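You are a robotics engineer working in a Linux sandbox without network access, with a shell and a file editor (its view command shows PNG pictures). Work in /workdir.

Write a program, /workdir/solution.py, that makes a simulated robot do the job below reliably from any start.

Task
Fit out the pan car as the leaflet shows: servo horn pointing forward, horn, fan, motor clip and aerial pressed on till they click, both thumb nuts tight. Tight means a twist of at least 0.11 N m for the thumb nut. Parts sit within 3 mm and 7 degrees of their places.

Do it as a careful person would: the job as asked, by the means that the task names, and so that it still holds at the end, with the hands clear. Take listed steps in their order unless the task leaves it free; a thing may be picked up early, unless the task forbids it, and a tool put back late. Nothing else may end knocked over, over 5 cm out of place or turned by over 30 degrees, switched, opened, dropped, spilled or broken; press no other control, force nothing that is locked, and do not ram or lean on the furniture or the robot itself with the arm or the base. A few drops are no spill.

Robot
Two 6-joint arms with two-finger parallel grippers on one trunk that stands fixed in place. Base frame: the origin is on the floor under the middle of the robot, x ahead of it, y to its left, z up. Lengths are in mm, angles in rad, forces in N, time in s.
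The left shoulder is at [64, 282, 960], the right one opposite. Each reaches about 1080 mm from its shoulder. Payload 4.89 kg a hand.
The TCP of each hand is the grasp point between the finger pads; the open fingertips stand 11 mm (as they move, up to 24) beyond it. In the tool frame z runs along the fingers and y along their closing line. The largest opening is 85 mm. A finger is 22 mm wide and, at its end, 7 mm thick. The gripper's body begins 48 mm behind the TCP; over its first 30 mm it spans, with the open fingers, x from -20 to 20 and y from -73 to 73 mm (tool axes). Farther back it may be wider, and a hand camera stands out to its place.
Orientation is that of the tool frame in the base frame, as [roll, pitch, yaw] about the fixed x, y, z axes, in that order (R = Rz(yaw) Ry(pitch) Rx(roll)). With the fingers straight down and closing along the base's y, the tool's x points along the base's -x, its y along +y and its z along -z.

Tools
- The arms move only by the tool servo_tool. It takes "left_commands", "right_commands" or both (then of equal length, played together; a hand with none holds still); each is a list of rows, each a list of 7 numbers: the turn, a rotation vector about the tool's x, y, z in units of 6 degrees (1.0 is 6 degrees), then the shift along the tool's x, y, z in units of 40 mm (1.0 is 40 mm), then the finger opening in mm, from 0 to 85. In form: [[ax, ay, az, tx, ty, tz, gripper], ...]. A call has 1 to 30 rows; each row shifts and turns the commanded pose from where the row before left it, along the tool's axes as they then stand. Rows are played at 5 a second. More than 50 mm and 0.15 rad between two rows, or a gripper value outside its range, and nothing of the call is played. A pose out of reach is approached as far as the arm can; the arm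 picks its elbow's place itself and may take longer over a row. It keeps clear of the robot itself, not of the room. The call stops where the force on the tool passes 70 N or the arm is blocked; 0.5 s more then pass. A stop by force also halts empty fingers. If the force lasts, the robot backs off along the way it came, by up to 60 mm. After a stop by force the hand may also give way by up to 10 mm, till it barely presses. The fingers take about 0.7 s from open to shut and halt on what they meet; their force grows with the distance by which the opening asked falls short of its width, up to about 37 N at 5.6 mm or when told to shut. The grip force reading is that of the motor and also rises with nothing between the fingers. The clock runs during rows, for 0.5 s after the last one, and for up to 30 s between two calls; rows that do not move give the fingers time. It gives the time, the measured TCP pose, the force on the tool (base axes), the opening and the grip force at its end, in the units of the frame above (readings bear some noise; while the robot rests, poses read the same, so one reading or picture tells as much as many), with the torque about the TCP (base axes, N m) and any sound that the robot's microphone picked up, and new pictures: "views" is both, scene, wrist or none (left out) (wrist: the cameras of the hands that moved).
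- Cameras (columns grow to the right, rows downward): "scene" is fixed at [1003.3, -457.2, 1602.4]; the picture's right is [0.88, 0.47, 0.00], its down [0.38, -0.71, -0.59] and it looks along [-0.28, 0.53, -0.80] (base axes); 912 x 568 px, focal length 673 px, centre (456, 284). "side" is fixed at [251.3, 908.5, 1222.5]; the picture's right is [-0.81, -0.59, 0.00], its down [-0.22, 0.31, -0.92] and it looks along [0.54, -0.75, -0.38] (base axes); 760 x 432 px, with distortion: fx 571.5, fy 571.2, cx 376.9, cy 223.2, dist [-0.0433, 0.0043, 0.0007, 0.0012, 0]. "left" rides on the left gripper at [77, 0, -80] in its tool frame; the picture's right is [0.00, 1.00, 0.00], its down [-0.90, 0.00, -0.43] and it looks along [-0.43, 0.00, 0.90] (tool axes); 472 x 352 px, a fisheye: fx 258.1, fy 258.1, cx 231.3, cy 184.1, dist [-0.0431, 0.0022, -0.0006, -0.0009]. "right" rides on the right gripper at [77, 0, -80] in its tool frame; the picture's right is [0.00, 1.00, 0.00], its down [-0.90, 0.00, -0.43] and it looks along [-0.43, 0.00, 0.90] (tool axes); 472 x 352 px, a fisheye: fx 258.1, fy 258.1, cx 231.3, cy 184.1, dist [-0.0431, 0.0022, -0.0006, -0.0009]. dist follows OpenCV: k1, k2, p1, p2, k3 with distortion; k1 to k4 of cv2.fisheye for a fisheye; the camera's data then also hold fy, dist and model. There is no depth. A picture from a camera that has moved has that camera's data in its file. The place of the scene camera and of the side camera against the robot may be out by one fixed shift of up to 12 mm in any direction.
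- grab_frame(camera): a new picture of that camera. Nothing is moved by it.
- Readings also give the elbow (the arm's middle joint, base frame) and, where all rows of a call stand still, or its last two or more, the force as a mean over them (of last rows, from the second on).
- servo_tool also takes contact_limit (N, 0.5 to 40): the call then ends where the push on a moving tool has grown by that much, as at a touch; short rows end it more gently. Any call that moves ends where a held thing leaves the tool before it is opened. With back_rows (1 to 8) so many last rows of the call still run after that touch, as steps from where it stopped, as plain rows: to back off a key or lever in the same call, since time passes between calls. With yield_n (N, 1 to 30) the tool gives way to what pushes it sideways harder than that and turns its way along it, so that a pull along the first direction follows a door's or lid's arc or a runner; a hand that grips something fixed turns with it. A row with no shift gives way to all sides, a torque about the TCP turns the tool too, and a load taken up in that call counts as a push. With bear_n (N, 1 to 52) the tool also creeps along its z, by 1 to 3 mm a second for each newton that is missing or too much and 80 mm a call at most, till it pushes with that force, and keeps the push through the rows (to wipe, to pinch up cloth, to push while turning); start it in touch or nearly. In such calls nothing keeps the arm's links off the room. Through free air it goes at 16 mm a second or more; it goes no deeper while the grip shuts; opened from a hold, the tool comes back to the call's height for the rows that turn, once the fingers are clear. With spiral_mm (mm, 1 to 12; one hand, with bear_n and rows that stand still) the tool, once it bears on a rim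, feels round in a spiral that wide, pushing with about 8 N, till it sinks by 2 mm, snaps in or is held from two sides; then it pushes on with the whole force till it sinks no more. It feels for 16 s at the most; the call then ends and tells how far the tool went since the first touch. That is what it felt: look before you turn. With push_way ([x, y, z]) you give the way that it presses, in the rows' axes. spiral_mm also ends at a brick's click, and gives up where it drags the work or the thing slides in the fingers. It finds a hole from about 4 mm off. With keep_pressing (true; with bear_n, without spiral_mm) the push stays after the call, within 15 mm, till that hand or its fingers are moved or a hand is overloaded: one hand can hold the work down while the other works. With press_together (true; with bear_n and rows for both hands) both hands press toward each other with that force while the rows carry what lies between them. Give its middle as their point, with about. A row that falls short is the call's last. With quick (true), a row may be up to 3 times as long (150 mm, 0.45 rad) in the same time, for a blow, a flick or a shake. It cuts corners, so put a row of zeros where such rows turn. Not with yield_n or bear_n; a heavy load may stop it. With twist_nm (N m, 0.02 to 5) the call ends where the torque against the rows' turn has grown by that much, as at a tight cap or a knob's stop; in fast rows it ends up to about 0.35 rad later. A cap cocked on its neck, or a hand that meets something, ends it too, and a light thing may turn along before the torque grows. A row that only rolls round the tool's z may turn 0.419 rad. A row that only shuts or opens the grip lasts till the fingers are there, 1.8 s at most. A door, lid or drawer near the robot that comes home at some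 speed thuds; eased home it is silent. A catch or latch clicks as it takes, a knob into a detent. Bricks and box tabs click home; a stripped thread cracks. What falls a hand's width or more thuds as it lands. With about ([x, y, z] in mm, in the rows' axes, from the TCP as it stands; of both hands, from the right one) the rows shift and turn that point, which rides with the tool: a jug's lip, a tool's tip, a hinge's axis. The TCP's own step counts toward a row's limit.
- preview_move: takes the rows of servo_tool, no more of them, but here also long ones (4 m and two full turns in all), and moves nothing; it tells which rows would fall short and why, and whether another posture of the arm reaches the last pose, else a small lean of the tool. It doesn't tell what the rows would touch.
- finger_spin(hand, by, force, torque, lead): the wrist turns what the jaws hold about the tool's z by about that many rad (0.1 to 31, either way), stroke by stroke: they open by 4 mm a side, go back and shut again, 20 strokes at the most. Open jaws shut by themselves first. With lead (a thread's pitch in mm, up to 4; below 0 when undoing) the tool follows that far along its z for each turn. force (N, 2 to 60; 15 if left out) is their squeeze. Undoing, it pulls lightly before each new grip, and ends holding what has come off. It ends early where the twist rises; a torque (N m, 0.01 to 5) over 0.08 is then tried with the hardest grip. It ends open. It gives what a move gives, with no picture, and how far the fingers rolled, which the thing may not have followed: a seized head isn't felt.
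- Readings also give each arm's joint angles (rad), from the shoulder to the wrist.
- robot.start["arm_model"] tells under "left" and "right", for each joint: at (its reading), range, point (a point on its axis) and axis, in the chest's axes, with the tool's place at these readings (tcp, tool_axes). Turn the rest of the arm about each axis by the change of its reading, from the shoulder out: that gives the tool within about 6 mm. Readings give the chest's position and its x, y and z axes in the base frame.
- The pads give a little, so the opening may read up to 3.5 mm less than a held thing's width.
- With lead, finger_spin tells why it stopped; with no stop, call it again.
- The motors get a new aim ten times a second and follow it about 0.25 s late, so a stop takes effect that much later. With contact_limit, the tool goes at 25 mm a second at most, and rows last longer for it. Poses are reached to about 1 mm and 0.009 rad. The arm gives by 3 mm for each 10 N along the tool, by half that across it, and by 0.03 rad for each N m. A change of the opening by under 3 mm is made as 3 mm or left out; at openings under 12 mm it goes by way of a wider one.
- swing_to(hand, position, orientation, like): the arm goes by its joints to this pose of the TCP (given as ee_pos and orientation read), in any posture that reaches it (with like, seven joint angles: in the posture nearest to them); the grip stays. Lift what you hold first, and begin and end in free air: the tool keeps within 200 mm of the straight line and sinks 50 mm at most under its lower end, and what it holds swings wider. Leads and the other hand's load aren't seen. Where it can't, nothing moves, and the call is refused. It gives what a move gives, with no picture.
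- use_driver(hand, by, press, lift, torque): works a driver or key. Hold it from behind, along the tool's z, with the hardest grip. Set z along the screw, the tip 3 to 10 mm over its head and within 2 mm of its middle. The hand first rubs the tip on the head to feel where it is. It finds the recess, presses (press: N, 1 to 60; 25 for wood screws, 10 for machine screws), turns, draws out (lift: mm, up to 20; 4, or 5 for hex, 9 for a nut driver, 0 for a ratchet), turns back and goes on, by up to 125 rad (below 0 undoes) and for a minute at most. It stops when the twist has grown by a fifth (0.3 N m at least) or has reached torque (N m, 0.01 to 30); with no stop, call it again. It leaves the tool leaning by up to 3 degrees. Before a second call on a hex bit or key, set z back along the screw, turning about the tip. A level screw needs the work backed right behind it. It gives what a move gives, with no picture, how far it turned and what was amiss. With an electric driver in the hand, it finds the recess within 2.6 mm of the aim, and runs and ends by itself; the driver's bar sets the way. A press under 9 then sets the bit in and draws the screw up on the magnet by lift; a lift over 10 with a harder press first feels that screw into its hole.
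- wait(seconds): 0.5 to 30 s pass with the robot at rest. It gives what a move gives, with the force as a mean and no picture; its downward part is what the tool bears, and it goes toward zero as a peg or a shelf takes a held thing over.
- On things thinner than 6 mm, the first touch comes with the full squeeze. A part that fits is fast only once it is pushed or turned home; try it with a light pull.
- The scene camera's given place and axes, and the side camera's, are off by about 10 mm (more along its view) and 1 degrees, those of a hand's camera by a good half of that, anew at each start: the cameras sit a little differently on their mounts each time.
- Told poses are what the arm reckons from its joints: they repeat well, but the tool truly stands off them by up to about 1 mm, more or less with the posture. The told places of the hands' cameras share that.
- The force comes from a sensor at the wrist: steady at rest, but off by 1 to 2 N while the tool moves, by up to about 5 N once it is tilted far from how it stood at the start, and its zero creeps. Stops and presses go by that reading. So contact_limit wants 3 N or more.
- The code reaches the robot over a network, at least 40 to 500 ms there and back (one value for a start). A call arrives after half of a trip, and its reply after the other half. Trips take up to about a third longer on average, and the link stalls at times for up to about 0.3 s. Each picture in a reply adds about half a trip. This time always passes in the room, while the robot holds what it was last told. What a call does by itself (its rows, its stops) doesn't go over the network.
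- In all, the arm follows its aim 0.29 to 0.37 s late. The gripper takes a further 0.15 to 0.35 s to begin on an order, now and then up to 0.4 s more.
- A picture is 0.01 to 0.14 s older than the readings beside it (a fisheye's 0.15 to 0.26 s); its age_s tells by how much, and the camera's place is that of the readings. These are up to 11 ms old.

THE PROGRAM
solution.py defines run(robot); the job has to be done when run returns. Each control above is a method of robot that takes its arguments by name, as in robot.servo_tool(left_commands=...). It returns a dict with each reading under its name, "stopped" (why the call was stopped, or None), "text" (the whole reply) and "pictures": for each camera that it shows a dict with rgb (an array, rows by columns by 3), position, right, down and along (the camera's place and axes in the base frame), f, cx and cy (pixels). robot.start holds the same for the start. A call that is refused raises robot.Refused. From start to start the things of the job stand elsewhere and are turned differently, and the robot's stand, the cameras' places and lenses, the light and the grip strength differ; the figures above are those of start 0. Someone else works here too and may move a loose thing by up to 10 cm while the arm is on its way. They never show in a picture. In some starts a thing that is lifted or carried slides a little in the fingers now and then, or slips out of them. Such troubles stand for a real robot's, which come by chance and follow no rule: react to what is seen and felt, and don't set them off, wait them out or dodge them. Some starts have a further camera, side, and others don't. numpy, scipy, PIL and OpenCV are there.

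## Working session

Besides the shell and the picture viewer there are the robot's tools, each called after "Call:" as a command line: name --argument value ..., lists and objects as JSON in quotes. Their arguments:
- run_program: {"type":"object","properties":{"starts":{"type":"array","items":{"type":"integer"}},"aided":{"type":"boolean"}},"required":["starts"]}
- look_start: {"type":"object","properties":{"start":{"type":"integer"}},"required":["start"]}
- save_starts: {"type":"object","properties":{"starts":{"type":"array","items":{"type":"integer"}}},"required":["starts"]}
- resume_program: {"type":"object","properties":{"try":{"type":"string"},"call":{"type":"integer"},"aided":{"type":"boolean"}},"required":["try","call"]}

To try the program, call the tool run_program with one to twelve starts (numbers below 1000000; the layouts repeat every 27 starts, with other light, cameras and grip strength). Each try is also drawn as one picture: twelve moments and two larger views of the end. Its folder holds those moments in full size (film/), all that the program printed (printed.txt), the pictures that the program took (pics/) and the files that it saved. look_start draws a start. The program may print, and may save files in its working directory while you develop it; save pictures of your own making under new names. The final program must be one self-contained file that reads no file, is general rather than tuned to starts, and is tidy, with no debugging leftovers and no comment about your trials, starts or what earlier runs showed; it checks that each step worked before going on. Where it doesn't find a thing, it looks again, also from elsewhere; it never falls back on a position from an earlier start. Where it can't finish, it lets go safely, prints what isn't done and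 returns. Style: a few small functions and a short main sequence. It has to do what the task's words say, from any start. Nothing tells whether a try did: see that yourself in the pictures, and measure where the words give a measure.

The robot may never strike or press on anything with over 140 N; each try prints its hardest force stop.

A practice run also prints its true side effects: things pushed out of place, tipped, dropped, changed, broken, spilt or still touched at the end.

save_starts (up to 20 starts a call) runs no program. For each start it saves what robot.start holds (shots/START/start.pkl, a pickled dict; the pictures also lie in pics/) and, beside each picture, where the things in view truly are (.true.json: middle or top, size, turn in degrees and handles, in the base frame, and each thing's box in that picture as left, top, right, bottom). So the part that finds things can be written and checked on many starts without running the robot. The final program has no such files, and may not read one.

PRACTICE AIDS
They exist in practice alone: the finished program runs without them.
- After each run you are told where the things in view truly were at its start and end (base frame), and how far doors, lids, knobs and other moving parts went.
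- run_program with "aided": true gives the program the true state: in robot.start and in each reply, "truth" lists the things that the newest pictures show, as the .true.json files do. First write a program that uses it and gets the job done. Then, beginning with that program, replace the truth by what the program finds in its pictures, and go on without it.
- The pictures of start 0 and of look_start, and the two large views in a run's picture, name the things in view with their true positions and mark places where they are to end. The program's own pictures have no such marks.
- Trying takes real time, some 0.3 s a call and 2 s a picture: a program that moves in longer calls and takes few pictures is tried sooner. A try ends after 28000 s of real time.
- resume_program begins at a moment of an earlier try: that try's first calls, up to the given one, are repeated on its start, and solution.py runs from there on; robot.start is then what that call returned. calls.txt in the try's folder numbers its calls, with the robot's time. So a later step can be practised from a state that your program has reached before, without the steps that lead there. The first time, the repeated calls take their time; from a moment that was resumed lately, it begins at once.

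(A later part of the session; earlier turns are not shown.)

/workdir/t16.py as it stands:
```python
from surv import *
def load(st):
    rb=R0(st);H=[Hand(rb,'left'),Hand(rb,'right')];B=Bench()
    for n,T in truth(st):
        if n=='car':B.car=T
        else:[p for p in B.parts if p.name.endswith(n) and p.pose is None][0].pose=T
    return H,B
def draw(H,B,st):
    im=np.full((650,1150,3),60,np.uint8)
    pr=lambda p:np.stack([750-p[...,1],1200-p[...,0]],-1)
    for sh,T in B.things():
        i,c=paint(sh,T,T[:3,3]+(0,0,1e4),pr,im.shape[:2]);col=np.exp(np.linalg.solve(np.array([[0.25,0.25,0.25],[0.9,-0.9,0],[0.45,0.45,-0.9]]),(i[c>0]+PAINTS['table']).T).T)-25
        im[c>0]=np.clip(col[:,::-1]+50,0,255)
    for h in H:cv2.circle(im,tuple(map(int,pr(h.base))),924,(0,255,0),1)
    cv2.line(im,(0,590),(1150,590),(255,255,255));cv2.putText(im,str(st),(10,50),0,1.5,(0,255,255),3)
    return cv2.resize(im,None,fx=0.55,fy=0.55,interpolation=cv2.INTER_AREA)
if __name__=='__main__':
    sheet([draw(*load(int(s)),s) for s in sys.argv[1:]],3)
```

```bash
cd /workdir; cat src/c_view.py src/d_find.py src/e_hand.py
```

```text
# ---------------------------------------------------------------- measuring in pictures

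def stress_hue(change):
    """Weighs a change of colour a little more than a change of brightness."""
    return 1.3 * change - 0.4 * change.mean(-1, keepdims=True)


class View:
    """A hand camera's picture, with the camera's pose and the posed shapes that stand in its way."""

    def __init__(self, picture, eye, blockers=()):
        self.picture, self.rgb = picture, picture['rgb']
        self.focal, self.centre = np.array([picture['f'], picture['fy']]), np.array([picture['cx'], picture['cy']])
        self.bend = np.r_[picture['dist'][::-1], 1]
        self.eye, self.blockers = eye, list(blockers)
        self.smooth = cv2.GaussianBlur(self.rgb.astype(np.float32), (0, 0), 0.7)
        dx, dy = (stress_hue(cv2.Sobel(self.smooth, -1, *order, scale=1 / 8)) for order in ((1, 0), (0, 1)))
        tensor = np.dstack([(dx * dx).sum(-1), (dx * dy).sum(-1), (dy * dy).sum(-1)])
        self.tensor = cv2.GaussianBlur(tensor / (4 + 0.06 * self.smooth.mean(-1, keepdims=True)) ** 2, (0, 0), 0.8)

    def project(self, points):
        local = apply(inverse(self.eye), points)
        r = np.hypot(local[..., 0], local[..., 1]) + 1e-9
        angle = np.arctan2(r, local[..., 2])
        return self.centre + self.focal * local[..., :2] * (angle * np.polyval(self.bend, angle ** 2) / r)[..., None]

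    def inside(self, pixels, border=5):
        size = np.array(self.rgb.shape[1::-1])
        return (((pixels > border) & (pixels < size - 1 - border)).all(-1)
                & (np.linalg.norm(pixels - self.centre, axis=-1) < 0.52 * size[0] - border))

    def sees(self, points, others=()):
        seen = self.inside(self.project(points))
        for shape, T in self.blockers + list(others):
            back = inverse(T)
            seen[seen] = ~shape.hides(apply(back, self.eye[:3, 3]), apply(back, points[seen]), margin=0.6)
        return seen


def sample(image, pixels):
    return cv2.remap(image, pixels.astype(np.float32), None, cv2.INTER_LINEAR)


class Edges:
    """The edge points of a posed shape that show in a view."""

    def __init__(self, view, shape, T, others=()):
        index = shape.outline_from(apply(inverse(T), view.eye[:3, 3]))
        index = index[view.sees(apply(T, shape.points[index]), others)]
        if len(index) < 8:
            raise Trouble('too little of it shows')
        self.view, self.points = view, shape.points[index]
        self.pixels = self.at(T)
        self.along = unit(view.project(apply(T, self.points + 0.1 * shape.tangents[index])) - self.pixels)
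        self.across = self.along[:, ::-1] * (1, -1)

    def at(self, T):
        return self.view.project(apply(T, self.points))

    def strength(self, pixels):
        """The mean contrast across the edges, for each set of places in the picture."""
        u, v = self.across.T
        square = (sample(self.view.tensor, pixels) * np.c_[u * u, 2 * u * v, v * v].astype(np.float32)).sum(-1)
        return (square / (1 + square)).mean(-1)

    def peaks(self, reach):
        """For each point the offset in pixels of the strong edge near it, and that edge's weight."""
        steps = np.arange(-reach - 0.5, reach + 1, 0.5)
        lines = self.pixels[:, None] + steps[:, None] * self.across[:, None]
        colours = sum(sample(self.view.smooth, lines + k * self.along[:, None]) for k in (-1.5, 0, 1.5)) / 3
        change = np.linalg.norm(stress_hue(colours[:, 2:] - colours[:, :-2]), axis=-1)
        c, steps = change / (4 + 0.06 * colours.mean((1, 2)))[:, None], steps[2:-2]
        crest = (c[:, 1:-1] >= c[:, :-2]) & (c[:, 1:-1] > c[:, 2:])
        best = (crest * np.minimum(c[:, 1:-1], 3) * np.exp(-(steps / reach) ** 2)).argmax(1)
        before, at, after = (c[np.arange(len(c)), best + k] for k in range(3))
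        fine = np.clip(0.25 * (after - before) / np.maximum(2 * at - before - after, 1e-6), -0.25, 0.25)
        return steps[best] + fine, crest.any(1) * at ** 2 / (1 + at ** 2)


def fit(shape, T, view, spread, axes=np.eye(3), others=()):
    """Lays the shape's edges on the picture's; returns the pose and the share of its edges that were met.

    spread tells how far T may be off: along the given axes, then about them.
    """
    pivot, spread = frame(apply(T, shape.middle), axes), np.array(spread, float)

    def posed(x):
        return pivot @ shift(*(x * spread)[:3]) @ turn(*(x * spread)[3:]) @ inverse(pivot) @ T

    def linearise(x):
        edges = Edges(view, shape, posed(x), others)
        return edges, np.stack([(edges.at(posed(x + 0.01 * d)) - edges.pixels) / 0.01 for d in np.eye(6)])

    x = np.zeros(6)
    for scale in (1.3, 0.4):
        edges, motion = linearise(x)
        steps = scale * np.r_[np.zeros((1, 6)), np.random.default_rng(0).normal(size=(1500, 6))]
        merit = edges.strength(edges.pixels + np.tensordot(steps, motion, 1))
        x = x + steps[np.argmax(merit - 0.001 * ((x + steps) ** 2).sum(1))]
    for reach in (3, 2, 2, 1.5):
        edges, motion = linearise(x)
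        slopes, (offsets, weights), step = (motion * edges.across).sum(-1), edges.peaks(reach), np.zeros(6)
        for _ in range(6):
            trust = weights / (1 + (4 * (offsets - step @ slopes) / reach) ** 2)
            step = np.linalg.solve((slopes * trust) @ slopes.T + np.eye(6), (slopes * trust) @ offsets - x)
        x = x + step
    return posed(x), trust.mean()

# ---------------------------------------------------------------- finding things

def tones(rgb):
    """Brightness and two hues, on a scale where exposure and colour cast are mere offsets."""
    mix = np.array([[0.25, 0.25, 0.25], [0.9, -0.9, 0], [0.45, 0.45, -0.9]], np.float32)
    return np.log(np.asarray(rgb, np.float32) + 25) @ mix.T


PAINTS = {name: tones(rgb) for name, rgb in dict(
    table=(120, 120, 120), grey=(150, 145, 135), white=(205, 202, 202), black=(52, 51, 51), carbon=(82, 78, 74),
    hole=(10, 10, 10),
    red=(190, 55, 52), purple=(108, 62, 138), blue=(12, 68, 108), yellow=(215, 185, 70), brass=(220, 190, 120),
    orange=(210, 112, 58), green=(75, 168, 92), pink=(195, 78, 132), wood=(205, 165, 115), cream=(175, 168, 138)).items()}


def paint(shape, T, eye, project, size):
    """Draws a posed shape as seen from the eye: its tones against the table's, and where it covers."""
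    image, cover = np.zeros((*size, 3), np.float32), np.zeros(size, np.uint8)
    faces_eye = (eye - T[:3, 3]) @ T[:3, 2] > shape.high[2]

    def order(solid):
        corners = apply(T, solid[0]).reshape(-1, 3)
        return round(corners[:, 2].max(), 1), not np.ptp(solid[0][..., 2]), -np.linalg.norm(corners.mean(0) - eye)

    for rings, colour in sorted(shape.solids, key=order):
        pixels, flat = np.int32(np.round(16 * project(apply(T, rings)))), (rings[0] == rings[1]).all()
        if faces_eye or not flat:
            outline = [pixels[0] if flat else cv2.convexHull(pixels.reshape(-1, 2))]
            cv2.fillPoly(image, outline, (PAINTS[colour] - PAINTS['table']).tolist(), shift=4)
            cv2.fillPoly(cover, outline, 1, shift=4)
    return image, cover


def disc(radius):
    return cv2.getStructuringElement(cv2.MORPH_ELLIPSE, (2 * radius + 1,) * 2)


@lru_cache(32)
def open_field(view):
    """The pixels of a view that lie in the picture's circle and off the hand."""
    size = view.rgb.shape[:2]
    field = view.inside(np.dstack(np.meshgrid(np.arange(size[1]), np.arange(size[0]))), 2)
    for shape, T in view.blockers:
        field &= cv2.dilate(paint(shape, T, view.eye[:3, 3], view.project, size)[1], disc(5)) == 0
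    return field.astype(np.float32)


def agreement(view, shape, T):
    """How well the colours in a view suit the shape lying on the table at T."""
    image, cover = paint(shape, T, view.eye[:3, 3], view.project, view.rgb.shape[:2])
    window = cv2.dilate(cover, disc(5)) * open_field(view) > 0
    if not cover[window].any():
        return 0
    drawn, seen = (pixels - pixels.mean(0) for pixels in (cv2.blur(image, (2, 2))[window], tones(view.smooth[window])))
    return (drawn * seen).sum() / np.sqrt((drawn ** 2).sum() * ((seen ** 2).sum() + 0.1 * (drawn ** 2).sum()))


def settle(view, shape, T, others=()):
    """The pose of a shape that lies on the table close to T, with a score for how well it suits the view."""
    swing, results = min(6, 300 / np.linalg.norm(shape.high - shape.middle)), [(0, T)]
    for play in (2.5, 0.8):
        with suppress(Trouble):
            pose, _ = fit(shape, T, view, (play, play, 0.01, 0.01, 0.01, swing), others=others)
            pose, met = fit(shape, pose, view, (0.8, 0.8, 0.01, 0.01, 0.01, swing / 3), others=others)
            results.append((np.sqrt(met * max(agreement(view, shape, pose), 0) * view.sees(apply(pose, shape.points)).mean()), pose))
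    return max(results, key=first)


class Chart:
    """Views of a stretch of the table, laid over each other as seen from straight above."""

    def __init__(self, views, low, high, cell):
        self.views, self.low, self.cell = views, np.array(low, float), cell
        self.places = np.dstack(np.meshgrid(*(np.arange(a, b, cell) for a, b in zip(low, high))))
        self.fields, self.layers = [open_field(view) for view in views], {}
        ray = views[0].eye[:3, 3] - (*self.places.mean((0, 1)), TABLE + 10)
        self.slant = ray / ray[2] if len(views) == 1 else np.array([0, 0, 1.0])

    def points(self, height):
        return np.insert(self.places.astype(np.float32), 2, TABLE + height, axis=2)

    def layer(self, height):
        """The mean tones at a height; the steeper and nearer a view, the more it counts."""
        if height not in self.layers:
            points, total, weight = self.points(height), 0, 1e-12
            for view, field in zip(self.views, self.fields):
                pixels, rays, shades = view.project(points), view.eye[:3, 3] - points, tones(view.smooth)
                share = sample(cv2.blur(cv2.erode(field, disc(4)), (9, 9)), pixels) * unit(rays)[..., 2] ** 16
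                total = total + share[..., None] * sample(shades - np.median(shades[field > 0], axis=0), pixels)
                weight = weight + share
            self.layers[height] = np.float32(total / weight[..., None])
        return self.layers[height]

    def best_view(self, shape, T):
        corners = apply(T, shape.corners)
        return max(self.views, key=lambda view: view.sees(corners).mean() / np.linalg.norm(view.eye[:3, 3] - corners.mean(0)))

    def cells(self, points):
        return (points[..., :2] - self.low) / self.cell

    def footprints(self, things, margin):
        cover = np.zeros(self.places.shape[:2], np.uint8)
        for shape, T in things:
            cover |= paint(shape, T, T[:3, 3] + (0, 0, 1e4), self.cells, cover.shape)[1]
        return cv2.dilate(cover, disc(round(margin / self.cell))) > 0

    def likeness(self, shape, T):
        """How well the shape, lying as T has it at the origin, matches each place."""
        corners = apply(T, shape.corners)
        height = 22 if 22 < corners[:, 2].max() < 50 else 10

        def flatten(points):
            return (points[..., :2] - (points[..., 2:] - height) * self.slant[:2]) / self.cell

        half = int(abs(flatten(corners)).max() * 1.1) + 6
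        size = 2 * half + 1
        image, cover = paint(shape, T, 1e4 * self.slant, lambda points: 4 * (flatten(points) + half) + 1.5, (4 * size,) * 2)
        window = np.float32(cv2.dilate(cv2.resize(cover, (size, size)), disc(4 + half // 12)))
        image = cv2.resize(cv2.GaussianBlur(image, (0, 0), 3.6), (size, size))
        image = (image - image[window > 0].mean(0)) * window[..., None]
        layer, energy = self.layer(height), (image ** 2).sum()
        product = sum(cv2.filter2D(layer[..., k], -1, image[..., k]) for k in range(3))
        sums = cv2.filter2D(np.dstack([layer, (layer ** 2).sum(-1)]), -1, window)
        variance = np.maximum(sums[..., 3] - (sums[..., :3] ** 2).sum(-1) / window.sum(), 0)
        return product / np.sqrt(energy * (variance + 0.1 * energy))

    def search(self, shape, poses, allowed=1):
        """The few likeliest, clearly different poses of a shape, with their scores."""
        scores, found = np.array([self.likeness(shape, T) * allowed for T in poses]), []
        for _ in range(5):
            index, *at = np.unravel_index(scores.argmax(), scores.shape)
            place = self.places[tuple(at)]
            found += [(scores.max(), shift(*place, TABLE) @ poses[index])]
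            alike = np.array([gap(T, poses[index])[1] < 50 for T in poses])
            scores[alike[:, None, None] & (np.linalg.norm(self.places - place, axis=-1) < 25)] = 0
        return [(score, T) for score, T in found if score >= 0.75 * found[0][0]]

    def bright_edge(self, length, yaws):
        """The pose of the likeliest straight edge with plain table before it and something brighter behind."""
        rise = np.gradient(self.layer(0)[..., 0], axis=1)
        edge = np.tanh(30 * rise) - np.roll(cv2.blur(np.tanh(30 * abs(rise)), (9, 1)), 7, axis=1)
        half, scores = int(length / 2 / self.cell), []
        for yaw in yaws:
            ends = np.int32(np.round(apply(shift(half, half) @ turn(z=yaw), [(0, -half, 0), (0, half, 0)])[:, :2]))
            line = cv2.line(np.zeros((2 * half + 1,) * 2, np.float32), *map(tuple, ends.tolist()), 1)
            scores.append(cv2.filter2D(edge, -1, line, borderType=cv2.BORDER_CONSTANT) * (self.places[..., 0] > 950))
        best, *at = np.unravel_index(np.argmax(scores), np.shape(scores))
        return shift(*self.places[tuple(at)], TABLE) @ turn(z=yaws[best])

# ---------------------------------------------------------------- the hands

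DOWN = turn(y=180)
STRETCH = 814


def raised(T, height):
    return shift(z=height) @ T


def tilt(T):
    """How far the fingers are from pointing straight down."""
    return np.degrees(np.arccos(np.clip(-T[..., 2, 2], -1, 1)))


@lru_cache(None)
def gripper_shape(opening):
    return Shape(gripper(opening) + [prism(oblong(19, 25), -90, -48)], 0)


class Hand:
    """One arm. Rows build on the commanded pose, so that pose is tracked here."""

    def __init__(self, robot, side):
        self.robot, self.side, self.reply = robot, side, robot.start
        self.sign = 1 if side == 'left' else -1
        self.base = np.add(robot.start['chest position'], robot.start['arm_model'][side]['point'][0])
        self.pose, self.opening, self.clicks, self.calibrated = self.measured(), 85.0, 0, False
        self.load, self.hold, self.taken_at, self.gripped = None, None, None, 0
        camera = robot.start['pictures'][side]
        axes = Rotation.from_matrix(np.c_[camera['right'], camera['down'], camera['along']]).as_matrix()
        self.mount = inverse(self.pose) @ frame(camera['position'], axes)

    def reading(self, name):
        return np.array(self.reply[f'{self.side}_{name}'], float)

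    def measured(self):
        return frame(self.reading('ee_pos'), Rotation.from_euler('xyz', self.reading('orientation')).as_matrix())

    def posture(self, T):
        """For tool poses: the span of the two long links, the last joint's angle and the arm's bearing."""
        wrist = T[..., :3, 3] - 242 * T[..., :3, 2] - self.base
        bearing = (np.arctan2(wrist[..., 1], wrist[..., 0])
                   + self.sign * np.arcsin(134 / np.maximum(np.linalg.norm(wrist[..., :2], axis=-1), 135)))
        side = np.stack([-np.sin(bearing), np.cos(bearing), 0 * bearing], axis=-1)
        link = unit(np.cross(T[..., :3, 2], side))
        roll = np.arctan2(-(T[..., :3, 1] * link).sum(-1), -(T[..., :3, 0] * link).sum(-1))
        return np.linalg.norm(wrist - 100 * link + self.sign * 134 * side, axis=-1), np.degrees(roll), np.degrees(bearing)

    def reaches(self, T):
        span, roll, _ = self.posture(T)
        return (span < STRETCH) & (abs(roll) < 168)

    def drawn_in(self, T):
        """The pose, moved towards the arm's foot as far as is needed to reach it."""
        inward = shift(*unit(self.base[:2] - T[:2, 3]))
        while self.posture(T)[0] > STRETCH + 1:
            T = inward @ T
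        return T

    def way(self, start, goal):
        """Poses a row apart, easing in and out, and turning the way that the last joint allows."""
        def coordinates(T):
            lean = unit(np.cross((0, 0, -1), T[:3, 2])) * tilt(T)
            _, roll, bearing = self.posture(T)
            yaw = heading(turn(*-lean) @ T @ DOWN)
            return np.r_[T[:3, 3], lean, yaw + 360 * round((roll + bearing - yaw) / 360)]

        a, b = coordinates(start), coordinates(goal)
        length = max(np.linalg.norm((b - a)[:3]) / 42, (np.linalg.norm((b - a)[3:6]) + abs(b - a)[6]) / 8)
        pace = np.r_[0.35, np.ones(int(np.ceil(length - 0.7))), 0.35] if length > 0.15 else np.ones(1)
        steps = a + np.cumsum(pace)[:, None] / pace.sum() * (b - a)
        return [self.drawn_in(shift(*c[:3]) @ turn(*c[3:6]) @ turn(z=c[6]) @ DOWN) for c in steps]

    def play(self, poses, look=False, **options):
        """Plays poses as rows; returns whether a touch that was asked for ended them."""
        while poses:
            batch, poses, rows = poses[:30], poses[30:], []
            for T in batch:
                step, self.pose = inverse(self.pose) @ T, T
                rows.append(np.r_[spin_of(step) / 6, step[:3, 3] / 40, self.opening].tolist())
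            views = 'wrist' if look and not poses else 'none'
            self.reply = self.robot.servo_tool(**{f'{self.side}_commands': rows}, views=views, **options)
            DEV.called(self, rows, options)  #D
            self.clicks += 'snap' in self.reply['text']
            stopped = self.reply['stopped']
            if stopped or 'bear_n' in options:
                self.pose = raised(self.pose, (self.measured() - self.pose)[2, 3])
            distance, angle = gap(self.pose, self.measured())
            if distance > 2.5 or angle > 1.5 or 'spiral_mm' in options:
                self.pose = self.measured()
            if self.load and self.width() < self.opening + 0.4:
                self.load.pose, self.load = self.pose @ self.hold, None
                raise Trouble('it slipped from the fingers')
            if stopped and 'as much as was asked' not in stopped and 'spiral_mm' not in options:
                raise Trouble(stopped)
            if stopped:
                return True
        return False

    def move(self, *goals, rest=0, look=False, **options):
        poses = [self.pose]
        for goal in goals:
            poses += self.way(poses[-1], goal) if max(gap(poses[-1], goal)) > 0.01 else []
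        return self.play(poses[1:] + poses[-1:] * max(rest, 2 * look), look, **options)

    def bear(self, force, **options):
        """Pushes straight down."""
        self.play([self.pose] * 8, bear_n=force, push_way=(-self.pose[2, :3]).tolist(), **options)

    def set_opening(self, opening):
        self.opening = float(np.clip(opening, 0, 85))
        self.play([self.pose] * 3)

    def width(self):
        return float(self.reading('gripper_width'))

    def view(self):
        """What the camera sees from where the hand rests."""
        if self.side not in self.reply.get('pictures', {}):
            self.move(look=True)
        error = inverse(self.pose) @ self.measured()
        self.pose = self.pose @ shift(*0.4 * error[:3, 3]) @ turn(*0.25 * spin_of(error))
        return View(self.reply['pictures'][self.side], self.pose @ self.mount, [(gripper_shape(round(self.width())), self.pose)])

    def calibrate(self, views):
        """Finds how the camera truly sits, from the open fingers, which stand still in all its pictures."""
        still = dict(views[0].picture, rgb=np.percentile([view.rgb for view in views], 60, axis=0))
        view, fingers, best = View(still, self.mount), Shape(gripper(85), 1), (0, None)
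        for offset in itertools.product((-5, 5), repeat=3):
            T = shift(*offset)
            for spread in ((3, 3, 3, 0.2, 0.2, 0.2), (1, 1, 1, 0.5, 0.5, 0.5)):
                T, met = fit(fingers, T, view, spread)
            best = max(best, (met, T), key=first)
        if best[0] < 0.35:
            raise Trouble(f'the {self.side} camera does not show its fingers')
        self.mount, self.calibrated = inverse(best[1]) @ self.mount, True
        for view in views:
            view.eye = view.blockers[0][1] @ self.mount
```

```bash
cd /workdir; cat src/f_bench.py src/g_plan.py src/z_dev.py m1.py m2.py build.sh lg.sh sm.sh
```

```text
# ---------------------------------------------------------------- what is known of the table

class Bench:
    """The car, its parts and the things that only stand in the way."""

    def __init__(self):
        self.chassis, self.car, self.parts, self.bystanders = Shape(chassis(), 2), None, parts_list(), []
        self.edge, self.home = None, None

    def seat(self, part):
        return self.car @ shift(*part.seat)

    def things(self, but=None):
        """Shape and pose of everything whose place is known."""
        parts = [(part.shape, self.seat(part) if part.fitted else part.pose) for part in self.parts if part is not but]
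        return [(shape, T) for shape, T in self.bystanders + [(self.chassis, self.car)] + parts if T is not None]

    def find_car(self, chart):
        mounted = [(rings + part.seat, colour) for part in self.parts if part.fitted for rings, colour in part.shape.solids]
        car = Shape(self.chassis.solids + mounted, 2)
        places = [T for _, T in chart.search(car, [turn(z=yaw) for yaw in range(0, 360, 8)])] + [self.car] * (self.car is not None)
        score, self.car = max((settle(chart.best_view(car, T), car, T) for T in places), key=first)
        DEV.log(' car', score, DEV.rv(self.car))  #D

    def find_bystanders(self, chart):
        self.bystanders = [(Shape(leaflet(), 0), chart.bright_edge(420, range(-30, 31)))]
        for shape, yaws in ((Shape(shell(), 0), range(0, 180, 4)), (Shape(wooden_rest(), 0), range(0, 90, 15))):
            score, T = chart.search(shape, [turn(z=yaw) for yaw in yaws])[0]
            self.bystanders += [(shape, T)] * int(score > 0.4)

    def find_part(self, chart, part):
        """Looks for a part where it was, and wherever no other thing is known to lie; returns the best score."""
        others, found = self.things(but=part), []
        free = ~chart.footprints(others, 2) & (chart.places[..., 0] > 605)
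        places = [T for _, T in chart.search(part.shape, part.rests(12, part.shaken), free)]
        if part.pose is not None:
            places.append(raised(part.pose, TABLE - apply(part.pose, part.shape.corners)[:, 2].min()))
        for T in places:
            score, T = settle(chart.best_view(part.shape, T), part.shape, T, others)
            expected = part.pose is not None and np.linalg.norm(part.middle() - apply(T, part.shape.middle)) < 10
            found.append((score + 0.12 * expected + 0.03 * (T[2, 2] > 0.9), score, T))
        _, score, part.pose = max(found, key=first)
        DEV.log(' find', part.name, np.array([f[1] for f in found]), np.array([f[2][2, 2] for f in found]).round(), DEV.rv(part.pose))  #D
        return score

# ---------------------------------------------------------------- choosing grasps and ways

HOVER = 45


class Relief:
    """The heights of things over the table, for telling where a hand has room."""
    CORNER = np.array([400, -700], np.float32)

    def __init__(self, things):
        self.heights = np.zeros((1800, 1100), np.uint8)
        solids = [apply(T, rings).reshape(-1, 3) - (*self.CORNER, TABLE) for shape, T in things for rings, _ in shape.solids]
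        for corners in sorted(solids, key=lambda corners: corners[:, 2].max()):
            outline = cv2.convexHull(np.int32(16 * corners[:, :2]))
            cv2.fillConvexPoly(self.heights, outline, min(round(corners[:, 2].max()), 255), shift=4)
        self.grown = {margin: cv2.dilate(self.heights, disc(margin)) for margin in (1, 9)}

    def room(self, poses, points, margin):
        """For each pose, how far the lowest of its points stays above whatever is within margin of it."""
        x, y, z = np.moveaxis(np.float32(poses[:, :3, :3]) @ points.T + np.float32(poses[:, :3, 3:]), 1, 0)
        rows, columns = np.int32(y - self.CORNER[1] + 0.5), np.int32(x - self.CORNER[0] + 0.5)
        return (z - self.grown[margin].take(rows * self.heights.shape[1] + columns, mode='clip')).min(1) - TABLE

    def free_spots(self, low, high, radius):
        """The roomiest place near the robot in each strip of a stretch of the table."""
        free = cv2.distanceTransform(np.uint8(self.heights == 0), cv2.DIST_L2, 5)
        (left, bottom), (right, top) = np.int32(np.subtract([low, high], self.CORNER))
        for row in range(bottom, top - 100, 100):
            strip = np.minimum(free[row:row + 100, left:right], radius + 70) - np.arange(right - left) / 20
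            y, x = np.unravel_index(strip.argmax(), strip.shape)
            if free[row + y, left + x] > radius + 8:
                yield self.CORNER + (left + x, row + y)


def effort(hand, part, T, relief, hover=HOVER, slack=10, fuss=1.0, skews=(0,)):
    """For each grasp: how hard it is to hold the part so at T (infinite if it can't be done), and the part's pose then.

    With a skew the fingers come down at an angle to the part and turn it on the table as they shut.
    """
    costs, stands = [], []
    for twin, skew in itertools.product(part.twins(T), skews):
        centres, widths = apply(twin, [grasp.centre for grasp in part.grasps]), np.array([grasp.width for grasp in part.grasps])
        stand = np.repeat([turn(z=skew) @ twin], len(centres), axis=0)
        stand[:, :3, 3] += centres - apply(turn(z=skew), centres)
        poses = stand @ np.array([grasp.pose for grasp in part.grasps])
        able = (tilt(poses) < 62) & hand.reaches(poses) & hand.reaches(raised(poses, hover))
        for width in set(widths[able]):
            for points, margin, least in zip(hand_points(width, gape(width, skew) + slack), (1, 9), (1.2, 4)):
                tried = able & (widths == width)
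                able[tried] = (relief.room(poses[tried], points, margin) > least) & (gape(width, skew) + slack < 88)
        if skew:
            able[able] = relief.room(stand[able], np.float32(part.shape.points), 1) > -1
        cost = fuss * (tilt(poses) / 50) ** 2 + abs(hand.posture(poses)[1]) / 1000 + 3 * bool(skew) + abs(skew) / 10
        costs.append(np.where(able, cost, np.inf))
        stands.append(stand)
    return np.min(costs, 0), np.array(stands)[np.argmin(costs, 0), np.arange(len(part.grasps))]


def plan(hands, bench, part):
    """The next carry: its hand, its grasp and the part's poses at both ends.

    The left hand seats every part; one that it can't take well from where it lies goes by way of the table.
    """
    relief, holds = Relief(bench.things(but=part)), np.array([grasp.cost for grasp in part.grasps])
    skews = [0] if part.is_round(part.pose) else range(-60, 61, 10)
    takes, sources = map(np.array, zip(*(effort(hand, part, part.pose, relief, skews=skews) for hand in hands)))
    to_go, goals = np.full(takes.shape, np.inf), np.zeros(sources.shape)
    seat = raised(bench.seat(part), {'poke': 6.5, 'screw': 3}.get(part.fastening, 0))
    to_go[0], goals[0] = effort(hands[0], part, seat, relief, part.entry + 12, 1, part.fuss)
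    if (takes + holds + to_go).min() > 1 + (holds + to_go).min():
        rests = part.rests(30, tumbled=abs(part.pose[2, 2] - part.rests(30)[0][2, 2]) > 0.5)
        radius = max(np.linalg.norm(apply(rest, part.shape.corners)[:, :2], axis=1).max() for rest in rests)
        spots = relief.free_spots((bench.edge + 40, -250), (860, 560), radius)
        stops = [shift(*spot, TABLE) @ rest for spot in spots for rest in rests]
        efforts = [[effort(hand, part, T, relief, HOVER + 15, 14) for hand in hands] for T in stops]
        for _, T, both in ((_, T, both) for _ in range(3) for T, both in zip(stops, efforts)):
            there, twins = map(np.array, zip(*both))
            through = there + 1 + np.linalg.norm((T - part.pose)[:3, 3]) / 3000 + (there + holds + to_go).min()
            goals[through < to_go] = twins[through < to_go]
            to_go = np.minimum(to_go, through)
    total = takes + holds + to_go
    if total.min() == np.inf:
        raise Trouble('no grasp reaches it')
    side, index = np.unravel_index(total.argmin(), total.shape)
    DEV.log('  plan', part.name, total.min(), hands[side].side, 'tilts', tilt(sources[side, index] @ part.grasps[index].pose), tilt(goals[side, index] @ part.grasps[index].pose), 'grasp', part.grasps[index].pose[:3, 3], 'to', goals[side, index][:3, 3])  #D
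    return hands[side], part.grasps[index], sources[side, index], goals[side, index]


def nearer(hand, bench, part):
    """The closest place to which the car can slide so that the hand stands upright over the part's seat."""
    loose = Relief(bench.bystanders + [(other.shape, other.pose) for other in bench.parts if not other.fitted])
    outline = np.float32(bench.chassis.points * (1, 1, 0))
    for distance, angle in itertools.product(range(0, 140, 5), sorted(range(-80, 81, 10), key=abs)):
        step = apply(turn(z=angle), np.r_[distance * unit(hand.base[:2] - bench.seat(part)[:2, 3]), 0])
        if hand.posture(shift(*step) @ raised(bench.seat(part), 60) @ DOWN)[0] < STRETCH - 5 * bool(distance):
            path = np.array([shift(*share * step) @ bench.car for share in np.linspace(0, 1, 12)])
            if not distance or loose.room(path[1:], outline, 9).min() > -3:
                return path[-1]
    raise Trouble('there is no room to bring the car within reach')


def route(hand, bench, goal):
    """Poses that take the hand and its load to the goal, rising as far as is needed to pass over things."""
    relief, (fingers, bulk) = Relief(bench.things(but=hand.load)), hand_points(round(min(hand.opening, 80)), 85)
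    load = apply(hand.hold, hand.load.shape.points[::4]) if hand.load else fingers[:0]
    points, ends = np.float32(np.r_[fingers[::3], bulk, load]), (hand.pose, goal)
    for level in np.arange(min(T[2, 3] for T in ends), 1150, 15):
        start, end = (hand.drawn_in(raised(T, max(level - T[2, 3], 0))) for T in ends)
        steps = np.array([start] + hand.way(start, end))
        if relief.room(np.r_[steps, (steps[1:] + steps[:-1]) / 2], points, 9).min() > 12:
            break
    return start, end, goal

class Dev:
    def __init__(s):
        s.f=None;s.views=[];s.ims=[];s.n=0;s.calls=0;s.truth=None;s.troubles=0;s.most=10
    def log(s,*a):
        if s.f is None:s.f=open('dev.txt','w')
        np.set_printoptions(suppress=True,linewidth=250,precision=2)
        print(*[round(float(v),2) if isinstance(v,(float,np.floating)) else v for v in a],file=s.f,flush=True)
    def rv(s,T):return np.r_[T[:3,3],np.degrees(Rotation.from_matrix(T[:3,:3]).as_rotvec())]
    def called(s,h,rows,o):
        r=h.reply;s.calls+=1
        extra=[l for l in r['text'].split('\n') if l.strip() and not l.startswith(('t:','left_','right_','chest','left joints allow','right joints allow','truth'))]
        s.log(f'    #{s.calls} t{r["t"]}',h.side[0],len(rows),{k:v for k,v in o.items() if k!='push_way'} or '','at',h.measured()[:3,3].round(1),'err',(h.measured()[:3,3]-h.pose[:3,3]).round(1),'F',h.reading('force').round(1),'w',h.reading('gripper_width'),'STOP' if r['stopped'] else '',' | '.join(extra).replace('the force on the tool changed by as much as was asked','touch')[:600])
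    def error(s,h,T,part=None):
        part=part or h.load;tr=h.reply.get('truth')
        if not tr:return ''
        if isinstance(tr,dict):tr=tr.get('things',tr)
        key={'motor':'brushless motor','horn':'horn','servo':'steering servo','battery':'race battery','foam bumper':'foam'}.get(part.name,part.name.replace('left ','').replace('right ',''))
        c=apply(T,part.shape.middle);c=[np.array(t['centre'])-c for t in tr if key in t['name']]
        if not c:return 'truth: unseen'
        return 'truth off (tool) %s'%(min(c,key=np.linalg.norm)@h.pose[:3,:3]).round(1)
    def keep(s,tag,v,**k):
        s.views.append(dict(tag=tag,picture=v.picture,eye=v.eye,pose=v.blockers[0][1],width=round(2*v.blockers[0][0].solids[0][0][0,0,1]*-1-0.4),**k))
    def show(s,tag,v,items,c,half,n=300):
        s.keep(tag,v,poses=[T for _,T in items])
        c=np.asarray(c,float);d=c-v.eye[:3,3];L=np.linalg.norm(d);d/=L
        r=unit(v.eye[:3,0]-d*(d@v.eye[:3,0]));dn=np.cross(d,r);a=np.linspace(-half,half,n)
        qq=v.project(c+a[None,:,None]*r+a[:,None,None]*dn).astype(np.float32)
        im=cv2.remap(v.rgb[:,:,::-1],qq,None,cv2.INTER_CUBIC);im=(np.clip(im/230.,0,1)**0.7*255).astype(np.uint8)
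        for k,(sh,T) in enumerate(items):
            try:e=Edges(v,sh,T,[o for j,o in enumerate(items) if j!=k])
            except Trouble:continue
            D=apply(T,e.points)-v.eye[:3,3];D=D[D@d>1];D=D*(L/(D@d))[:,None]
            for x,y in zip(D@r,D@dn):
                if max(abs(x),abs(y))<half:cv2.circle(im,(int(round((x+half)/2/half*(n-1)*16)),int(round((y+half)/2/half*(n-1)*16))),10,[(0,255,0),(0,255,255)][min(k,1)],-1,cv2.LINE_AA,4)
        cv2.putText(im,f'{s.n} #{s.calls} {tag}',(3,13),0,0.45,(255,255,0),1,cv2.LINE_AA)
        cv2.imwrite(f'o{s.n:03d}.png',im);s.n+=1
    def state(s,hands,bench):
        import pickle
        pickle.dump(dict(car=bench.car,edge=bench.edge,home=bench.home,by=[T for _,T in bench.bystanders],parts=[(p.pose,p.fitted) for p in bench.parts],hands=[(h.pose,h.mount,h.opening,h.base) for h in hands]),open(f'state{s.calls:03d}.pkl','wb'))
    def restore(s,hands,bench,f):
        import pickle
        d=pickle.load(open(f,'rb'));bench.car=d['car'];bench.edge=d.get('edge',648);bench.home=d.get('home')
        bench.bystanders=[(Shape(m(),0),T) for m,T in zip((leaflet,shell,wooden_rest),d['by'])]
        for p,(T,ft) in zip(bench.parts,d['parts']):p.pose,p.fitted=T,ft
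        for h,v in zip(hands,d['hands']):h.pose,h.mount,h.opening,h.base=v;h.calibrated=True
    def dump(s):
        import pickle;pickle.dump(s.views,open('views.pkl','wb'))
DEV=Dev()

def run(robot):
    import traceback
    hands, bench = [Hand(robot, 'left'), Hand(robot, 'right')], Bench()
    try:
        survey(hands, bench)
        for part in bench.parts:
            DEV.log('==', part.name); DEV.state(hands, bench)
            fit_part(hands, bench, part)
        park(hands[0])
        DEV.log('== DONE')
    except Exception:
        print(traceback.format_exc()[-300:]); DEV.log(traceback.format_exc())
    DEV.dump()

def run(robot):
    import traceback, pickle, types
    fake = types.SimpleNamespace(start=pickle.load(open('/workdir/shots/0/start.pkl', 'rb')))
    hands, bench = [Hand(fake, 'left'), Hand(fake, 'right')], Bench()
    f, last = open('/workdir/resume.txt').read().split()
    DEV.restore(hands, bench, '/workdir/' + f); DEV.calls = int(f[-7:-4])
    for h in hands:
        h.robot, h.reply = robot, robot.start
    try:
        for part in bench.parts[:int(last)]:
            if not part.fitted:
                DEV.log('==', part.name); DEV.state(hands, bench)
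                fit_part(hands, bench, part)
        park(hands[0])
    except Exception:
        print(traceback.format_exc()[-300:]); DEV.log(traceback.format_exc())
    DEV.dump()
#!/bin/sh
# dev build: all modules + optional extra main
cat /workdir/src/[a-z]_*.py $1 > /workdir/solution.py
#!/bin/bash
# lg.sh RUN FROM TO : condensed log
d=$(ls -d runs/*$1* | tail -1)
sed -n "/== $2/,/== ${3:-zzz}/p" $d/dev.txt | grep -v -E "^    #[0-9]+ t[0-9.]+ [lr] [0-9]+  at .* w [0-9.]+ *$" | grep -v -E "contact_limit': 8.* w [0-9.]+ *$" | sed 's/stopped in row . (left hand): touch; the commanded pose now lies on the row.s line, as far along as the tool got//g; s/  */ /g' | cut -c1-${W:-330}
#!/bin/bash
# sm.sh RUN : summary lines only
d=$(ls -d runs/*$1* | tail -1)
sed -n "/== ${2:-trans}/,/== ${3:-zzz}/p" $d/dev.txt | grep -E "${P:-^==|plan|seen|hold|wide|seated|spiral|CHECK|TROUBLE|snap|slide|rolled}" | sed 's/stopped in row . (left hand): touch.*got//g; s/  */ /g; s/truth off (tool)/tr/; s/\[ /[/g; s/-0\. /0 /g; s/\. / /g' | cut -c1-${W:-150}
```

```bash
cd /workdir; cat src/h_work.py; cat t19.py; cat osheet.py
```

```text
# ---------------------------------------------------------------- looking

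FOUND = 0.2


def travel(hand, bench, goal):
    """Goes to the goal over whatever is in between, and returns the view from there."""
    hand.move(*route(hand, bench, goal), look=True)
    return hand.view()


def park(hand):
    home = shift(560, 520 * hand.sign, 1000) @ DOWN
    if gap(hand.pose, home)[0] > 5:
        hand.move(hand.drawn_in(raised(hand.pose, max(920 - hand.pose[2, 3], 0))), home)


def survey(hands, bench):
    """Looks over the whole table with both hand cameras and finds the car and the loose parts."""
    views = []
    for hand, lanes in zip(hands[::-1], ((-260, -60), (120, 320, 520, 700))):
        park(hands[hand.sign > 0])
        seen, hand.opening = [], 85
        for T in ([shift(760, y, 950) @ turn(y=5) for y in lanes] + [shift(930, y, 930) @ turn(y=-15) for y in lanes[::-1]]):
            hand.move(T @ DOWN, look=True)
            seen.append(hand.view())
        if not hand.calibrated:
            hand.calibrate(seen)
        views += seen
        [DEV.keep('survey', v) for v in seen]  #D
    coarse, fine = Chart(views, (590, -420), (1240, 860), 4), Chart(views, (590, -420), (1200, 800), 2)
    bench.find_bystanders(coarse)
    bench.find_car(coarse)
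    for part in sorted(bench.parts, key=lambda part: (part.name == 'foam bumper', -np.ptp(part.shape.corners))):
        if not part.fitted:
            bench.find_part(fine, part)
    bench.edge = bench.edge or min(part.middle()[0] for part in bench.parts)


def find_again(hands, bench, part):
    """Looks for a part from above where it last was, and failing that over the whole table."""
    middle, part.shaken = part.middle()[:2], True
    hand = min(hands, key=lambda hand: np.linalg.norm(hand.base[:2] - middle) + 60 * (hand.sign < 0))
    park(hands[hand.sign > 0])
    hand.opening = 85
    view = travel(hand, bench, hand.drawn_in(shift(*middle, 900) @ turn(y=5) @ DOWN))
    score = bench.find_part(Chart([view], middle - 150, middle + 150, 1.6), part)
    DEV.show('again', view, [(part.shape, part.pose)], (*middle, TABLE), 160, 600)  #D
    if score < 0.4:
        survey(hands, bench)


def measure_car(bench, view, spread):
    others = [(part.shape, bench.seat(part)) for part in bench.parts if part.fitted]
    T, met = fit(bench.chassis, bench.car, view, spread, others=others)
    DEV.log('  car', met, DEV.rv(inverse(bench.car) @ T))  #D
    DEV.show('car', view, [(bench.chassis, T)] + others, (view.eye @ shift(z=150))[:3, 3], 90)  #D
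    if met < 0.15:
        raise Trouble('the car is not where it was')
    bench.car = T


def measure_hold(hand, view, T, spread):
    """Measures how the load, which is close to T, sits in the fingers; returns the share of its edges that show.

    The spread is given level along the pads, across them and upwards.
    """
    along = unit(np.cross(hand.pose[:3, 1], (0, 0, 1)))
    pose, met = fit(hand.load.shape, T, view, spread, np.c_[along, np.cross((0, 0, 1), along), (0, 0, 1)])
    DEV.log('  hold', met, (pose - T)[:3, 3] @ hand.pose[:3, :3], spin_of(inverse(hand.pose) @ pose @ inverse(T) @ hand.pose), DEV.error(hand, pose))  #D
    DEV.show('hold', view, [(hand.load.shape, pose)], apply(pose, hand.load.shape.middle), 12 + np.ptp(hand.load.shape.corners) / 2)  #D
    hand.hold = inverse(hand.pose) @ pose
    return met


def check_seated(hand, bench, part, twin):
    hand.opening = 85
    hand.move(hand.drawn_in(raised(hand.pose, 35)), look=True)
    view = hand.view()
    measure_car(bench, view, (1, 1, 0.5, 0.1, 0.1, 0.5))
    T, met = fit(part.shape, bench.car @ twin, view, (1.5, 1.5, 0.5, 1, 1, 3), others=bench.things(but=part))
    DEV.log('  CHECK', part.name, met, DEV.rv(inverse(bench.car @ twin) @ T))  #D
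    DEV.show('check', view, [(part.shape, T)] + bench.things(but=part)[3:], apply(T, part.shape.middle), 15 + np.ptp(part.shape.corners) / 2)  #D


# ---------------------------------------------------------------- handling

def lower(hand, goal, opening):
    """Brings the open fingers straight down to the goal."""
    hand.opening = min(opening, 85)
    hand.move(raised(goal, HOVER - 5), rest=3)
    hand.move(raised(goal, 20))
    if hand.move(goal, contact_limit=8):
        raise Trouble('the fingers met something')


def grip(hand, width, squeeze=85):
    hand.gripped = width
    hand.set_opening(width - squeeze)
    hand.move(look=True)
    if not width - 5.5 < hand.width() < width + 2.5:
        hand.set_opening(hand.width() + 12)
        raise Trouble('the fingers did not shut on it')


def release(hand, margin, rise):
    hand.load = None
    hand.set_opening(max(hand.gripped + margin, 12))
    hand.move(hand.drawn_in(raised(hand.pose, rise)))


def swivel(hand, part, grasp, T, skew):
    """Turns a part on the table some way towards T, with the open fingers astride it."""
    opening, pivot = gape(grasp.width, skew) + 6, shift(*apply(T, grasp.centre))
    lower(hand, T @ grasp.pose @ shift(z=fingertip(grasp.width) - fingertip(opening)), opening)
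    turns = [pivot @ turn(z=angle * np.sign(skew)) @ inverse(pivot) for angle in range(3, 34, 3)]
    hand.play([step @ hand.pose for step in turns], contact_limit=8)
    hand.move(hand.drawn_in(raised(hand.pose, HOVER)))
    part.pose = turns[-2] @ part.pose


def sight(hand, bench, part, goal):
    """Looks at the part from above the goal; returns how it has moved from where it was thought to be."""
    expected, middle, hand.opening = part.pose, part.middle(), 85
    view = travel(hand, bench, raised(goal, HOVER))
    score = bench.find_part(Chart([view], middle[:2] - 90, middle[:2] + 90, 1.2), part)
    seen = min(part.twins(part.pose), key=lambda twin: gap(twin, expected)[1])
    DEV.log('  seen', score, DEV.rv(inverse(expected) @ seen), DEV.error(hand, seen, part))  #D
    DEV.show('seen', view, [(part.shape, seen)], middle, 12 + np.ptp(part.shape.corners) / 2)  #D
    if score < FOUND:
        part.pose = expected
        raise Trouble('it is not where it was')
    part.pose = frame(seen[:3, 3], expected[:3, :3]) if part.is_round(seen) and gap(seen, expected)[1] < 90 else seen
    return part.pose @ inverse(expected)


def pick(hand, bench, part, grasp, T):
    """Takes the part, which will stand as T has it once the fingers are shut; returns False if a new plan is needed."""
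    skew = min((heading(T @ inverse(twin)) for twin in part.twins(part.pose) if twin[2, :3] @ T[2, :3] > 0.99), key=abs)
    planned, T = T, sight(hand, bench, part, T @ grasp.pose) @ T
    if gap(planned, T)[0] > 8 or gap(planned, T)[1] > 8 or hand.posture(raised(T @ grasp.pose, 20))[0] > STRETCH + 1:
        return False
    if abs(skew) > 25:
        return swivel(hand, part, grasp, T, skew)
    lower(hand, T @ grasp.pose, gape(grasp.width, skew) + 10)
    grip(hand, grasp.width, part.squeeze)
    hand.load, hand.taken_at, play = part, hand.pose, 1 + abs(skew) / 10
    measure_hold(hand, hand.view(), T, (play, 0.3 if part.squeeze == 85 else 0.001, 0.01, 0.01, 0.01, 2 * play))
    hand.move(hand.drawn_in(raised(hand.pose, HOVER)))
    return True


def set_down(hand, bench, goal):
    """Lowers the load till it stands on the table, with the tool close to the goal, and lets go."""
    hand.move(*route(hand, bench, raised(goal, 18)))
    hand.move(raised(goal, -3), contact_limit=4)
    hand.load.pose = goal @ hand.hold
    release(hand, 9, HOVER)


def insert(hand, bench, twin):
    """Brings the load over its seat, measures both there, and lowers it in."""
    part = hand.load
    view = travel(hand, bench, raised(bench.car @ twin @ inverse(hand.hold), part.entry + 18))
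    _T, _m = fit(part.shape, hand.pose @ hand.hold, view, (3, 0.1, 3, 0.2, 6, 0.3), hand.pose[:3, :3]); DEV.log('  wide', _m, (_T - hand.pose @ hand.hold)[:3, 3] @ hand.pose[:3, :3], spin_of(inverse(hand.pose) @ _T @ inverse(hand.hold)))  #D
    if measure_hold(hand, view, hand.pose @ hand.hold, (0.1, 0.001, 3, 0.01, 0.3, 0.1)) < 0.1:
        raise Trouble('it sits askew in the fingers')
    view.blockers.append((part.shape, hand.pose @ hand.hold))
    measure_car(bench, view, (2, 2, 0.5, 0.1, 0.1, 0.7))
    goal = bench.car @ twin @ inverse(hand.hold)
    hand.move(raised(goal, part.entry + 8), rest=1)
    hand.move(raised(goal, -6), contact_limit=5)
    DEV.log('  seated', (hand.pose - goal)[:3, 3])  #D
    if (hand.pose - goal)[2, 3] > part.proud:
        hand.bear(8, spiral_mm=3)
        DEV.log('  spiral', (hand.pose - goal)[:3, 3])  #D
    if (hand.pose - goal)[2, 3] > part.proud:
        raise Trouble('it does not go in')


def press(hand, clicks):
    """Pushes down, harder and harder, till a further click is heard; returns whether one was."""
    for force in (18, 32, 50):
        if hand.clicks == clicks:
            hand.bear(force)
    return hand.clicks > clicks


def poke(hand, bench, part, clicks):
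    """Presses a part that lies loose in its seat home with the shut fingertips."""
    top = raised(bench.seat(part), part.shape.high[2])
    poses = np.array([top @ turn(z=yaw) @ turn(y=180 + lean) @ shift(8 * np.sign(lean), 0, -fingertip(0))
                      for yaw in range(0, 360, 90) for lean in range(-30, 31, 5)])
    goal = min(poses[hand.reaches(raised(poses, 30))], key=lambda T: tilt(T) + abs(hand.posture(T)[1]) / 100)
    hand.opening = 0
    hand.move(*route(hand, bench, raised(goal, 12)), rest=2)
    hand.move(raised(goal, -4), contact_limit=5)
    clicked = press(hand, clicks)
    hand.move(raised(goal, 12))
    return clicked


def screw(hand, bench, part):
    """Runs the nut that sits on its stud down, by its upper end, and tightens it."""
    hand.load = None
    hand.set_opening(hand.gripped + 8)
    hand.move(raised(hand.pose, bench.seat(part)[2, 3] + 12.3 + fingertip(hand.gripped) - hand.pose[2, 3]))
    for _ in range(5):
        hand.reply = hand.robot.finger_spin(hand=hand.side, by=18, force=20, torque=0.15, lead=0.8)
        DEV.called(hand, [], {})  #D
        hand.pose = hand.measured()
        if hand.reply['stopped']:
            break
    if 'torque asked for' not in str(hand.reply['stopped']):
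        raise Trouble('it does not get tight')


def seat(hand, bench, T):
    """Puts the load in its seat, turned as T has it, fastens it and looks at the result."""
    part, clicks = hand.load, hand.clicks
    twin = min(part.twins(shift(*part.seat)), key=lambda twin: gap(bench.car @ twin, T)[1])
    insert(hand, bench, twin)
    part.pose = bench.car @ twin
    if part.fastening == 'screw':
        screw(hand, bench, part)
    fast = part.fastening in ('', 'screw') or part.fastening == 'press' and press(hand, clicks)
    release(hand, 4, 12)
    if not fast and not poke(hand, bench, part, clicks):
        raise Trouble('it does not click')
    check_seated(hand, bench, part, twin)
    part.fitted = True


def slide_car(hand, bench, goal):
    """Takes the car by its battery and slides it over the table."""
    battery = next(part for part in bench.parts if part.name == 'battery')
    costs, stands = effort(hand, battery, bench.seat(battery), Relief(bench.things(but=battery)))
    holds, way = inverse(bench.car) @ stands @ np.array([grasp.pose for grasp in battery.grasps]), (goal - bench.car)[:3, 3]
    costs = np.where(hand.reaches(raised(goal @ holds, HOVER)), costs + [grasp.cost for grasp in battery.grasps], np.inf)
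    if costs.min() == np.inf:
        raise Trouble('no grasp reaches the car')
    hand.opening, width = 85, battery.grasps[0].width
    measure_car(bench, travel(hand, bench, raised(bench.car @ holds[costs.argmin()], HOVER)), (2, 2, 0.5, 0.1, 0.1, 0.7))
    lower(hand, bench.car @ holds[costs.argmin()], width + 10)
    grip(hand, width)
    DEV.log('  slide', way)  #D
    start = hand.pose
    try:
        hand.play([shift(*share * way) @ start for share in np.linspace(0, 1, 2 + int(np.linalg.norm(way) / 6))])
    finally:
        bench.car = shift(*(hand.pose - start)[:2, 3]) @ bench.car
        release(hand, 9, HOVER)
    hand.opening = 85
    hand.move(look=True, rest=4)
    for spread in ((4, 4, 0.1, 0.1, 0.1, 2), (1.5, 1.5, 0.5, 0.1, 0.1, 0.7)):
        measure_car(bench, hand.view(), spread)


def place_car(hands, bench, part):
    """Draws the car near for a nut that is out of reach, and puts it back afterwards."""
    goal = nearer(hands[0], bench, part) if part.fastening == 'screw' else bench.home
    if goal is not None and gap(goal, bench.car)[0] > (1 if part.fastening == 'screw' else 20):
        bench.home = bench.car if bench.home is None else bench.home
        park(hands[1])
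        slide_car(hands[0], bench, goal)


def let_go(hand, bench):
    """Puts what the hand holds back where it was taken, and lifts the hand clear."""
    with suppress(Trouble):
        hand.move(hand.drawn_in(raised(hand.pose, max(TABLE + 110 - hand.pose[2, 3], 0))))
        if hand.load:
            set_down(hand, bench, hand.taken_at)
    hand.load = None


def fit_part(hands, bench, part):
    """Carries the part to its seat and fastens it; after a mishap it finds the part again and starts afresh."""
    for _ in range(16):
        try:
            place_car(hands, bench, part)
            hand, grasp, source, goal = plan(hands, bench, part)
            park(hands[hand.sign > 0])
            if not pick(hand, bench, part, grasp, source):
                continue
            if gap(goal, bench.seat(part))[0] < 15:
                return seat(hand, bench, goal)
            set_down(hand, bench, goal @ inverse(hand.hold))
        except Trouble as trouble:
            print(f'{part.name}: {trouble}')
            DEV.log('  TROUBLE', part.name, trouble); DEV.troubles += 1  #D
            if DEV.troubles > DEV.most: raise  #D
            for hand in hands:
                let_go(hand, bench)
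            find_again(hands, bench, part)
    raise Trouble(f'the {part.name} could not be fitted')
from t16 import *
def state(run,f):
    st=int(run.split('start')[1]);rb=R0(st);H=[Hand(rb,'left'),Hand(rb,'right')];B=Bench()
    d=sorted(glob.glob(f'/workdir/runs/*{run}'))[-1];fs=sorted(glob.glob(d+'/state*.pkl'))
    DEV.restore(H,B,fs[f]);return H,B
if __name__=='__main__':
    sheet([draw(*state(r,0),r) for r in sys.argv[1:]],3)
import sys,glob,cv2,numpy as np
d=sorted(glob.glob(f'runs/*{sys.argv[1]}'))[-1];fs=sorted(glob.glob(d+'/o*.png'))
sel=[]
for a in sys.argv[2:]:
    sel+=list(range(int(a.split('-')[0]),int(a.split('-')[-1])+1))
ims=[cv2.resize(cv2.imread(fs[i]),(300,300),interpolation=cv2.INTER_AREA) for i in sel if i<len(fs)];cols=min(len(ims),5)
while len(ims)%cols:ims.append(ims[0]*0)
cv2.imwrite('v/a.png',np.vstack([np.hstack(ims[i:i+cols]) for i in range(0,len(ims),cols)]));print(d,len(fs))
```

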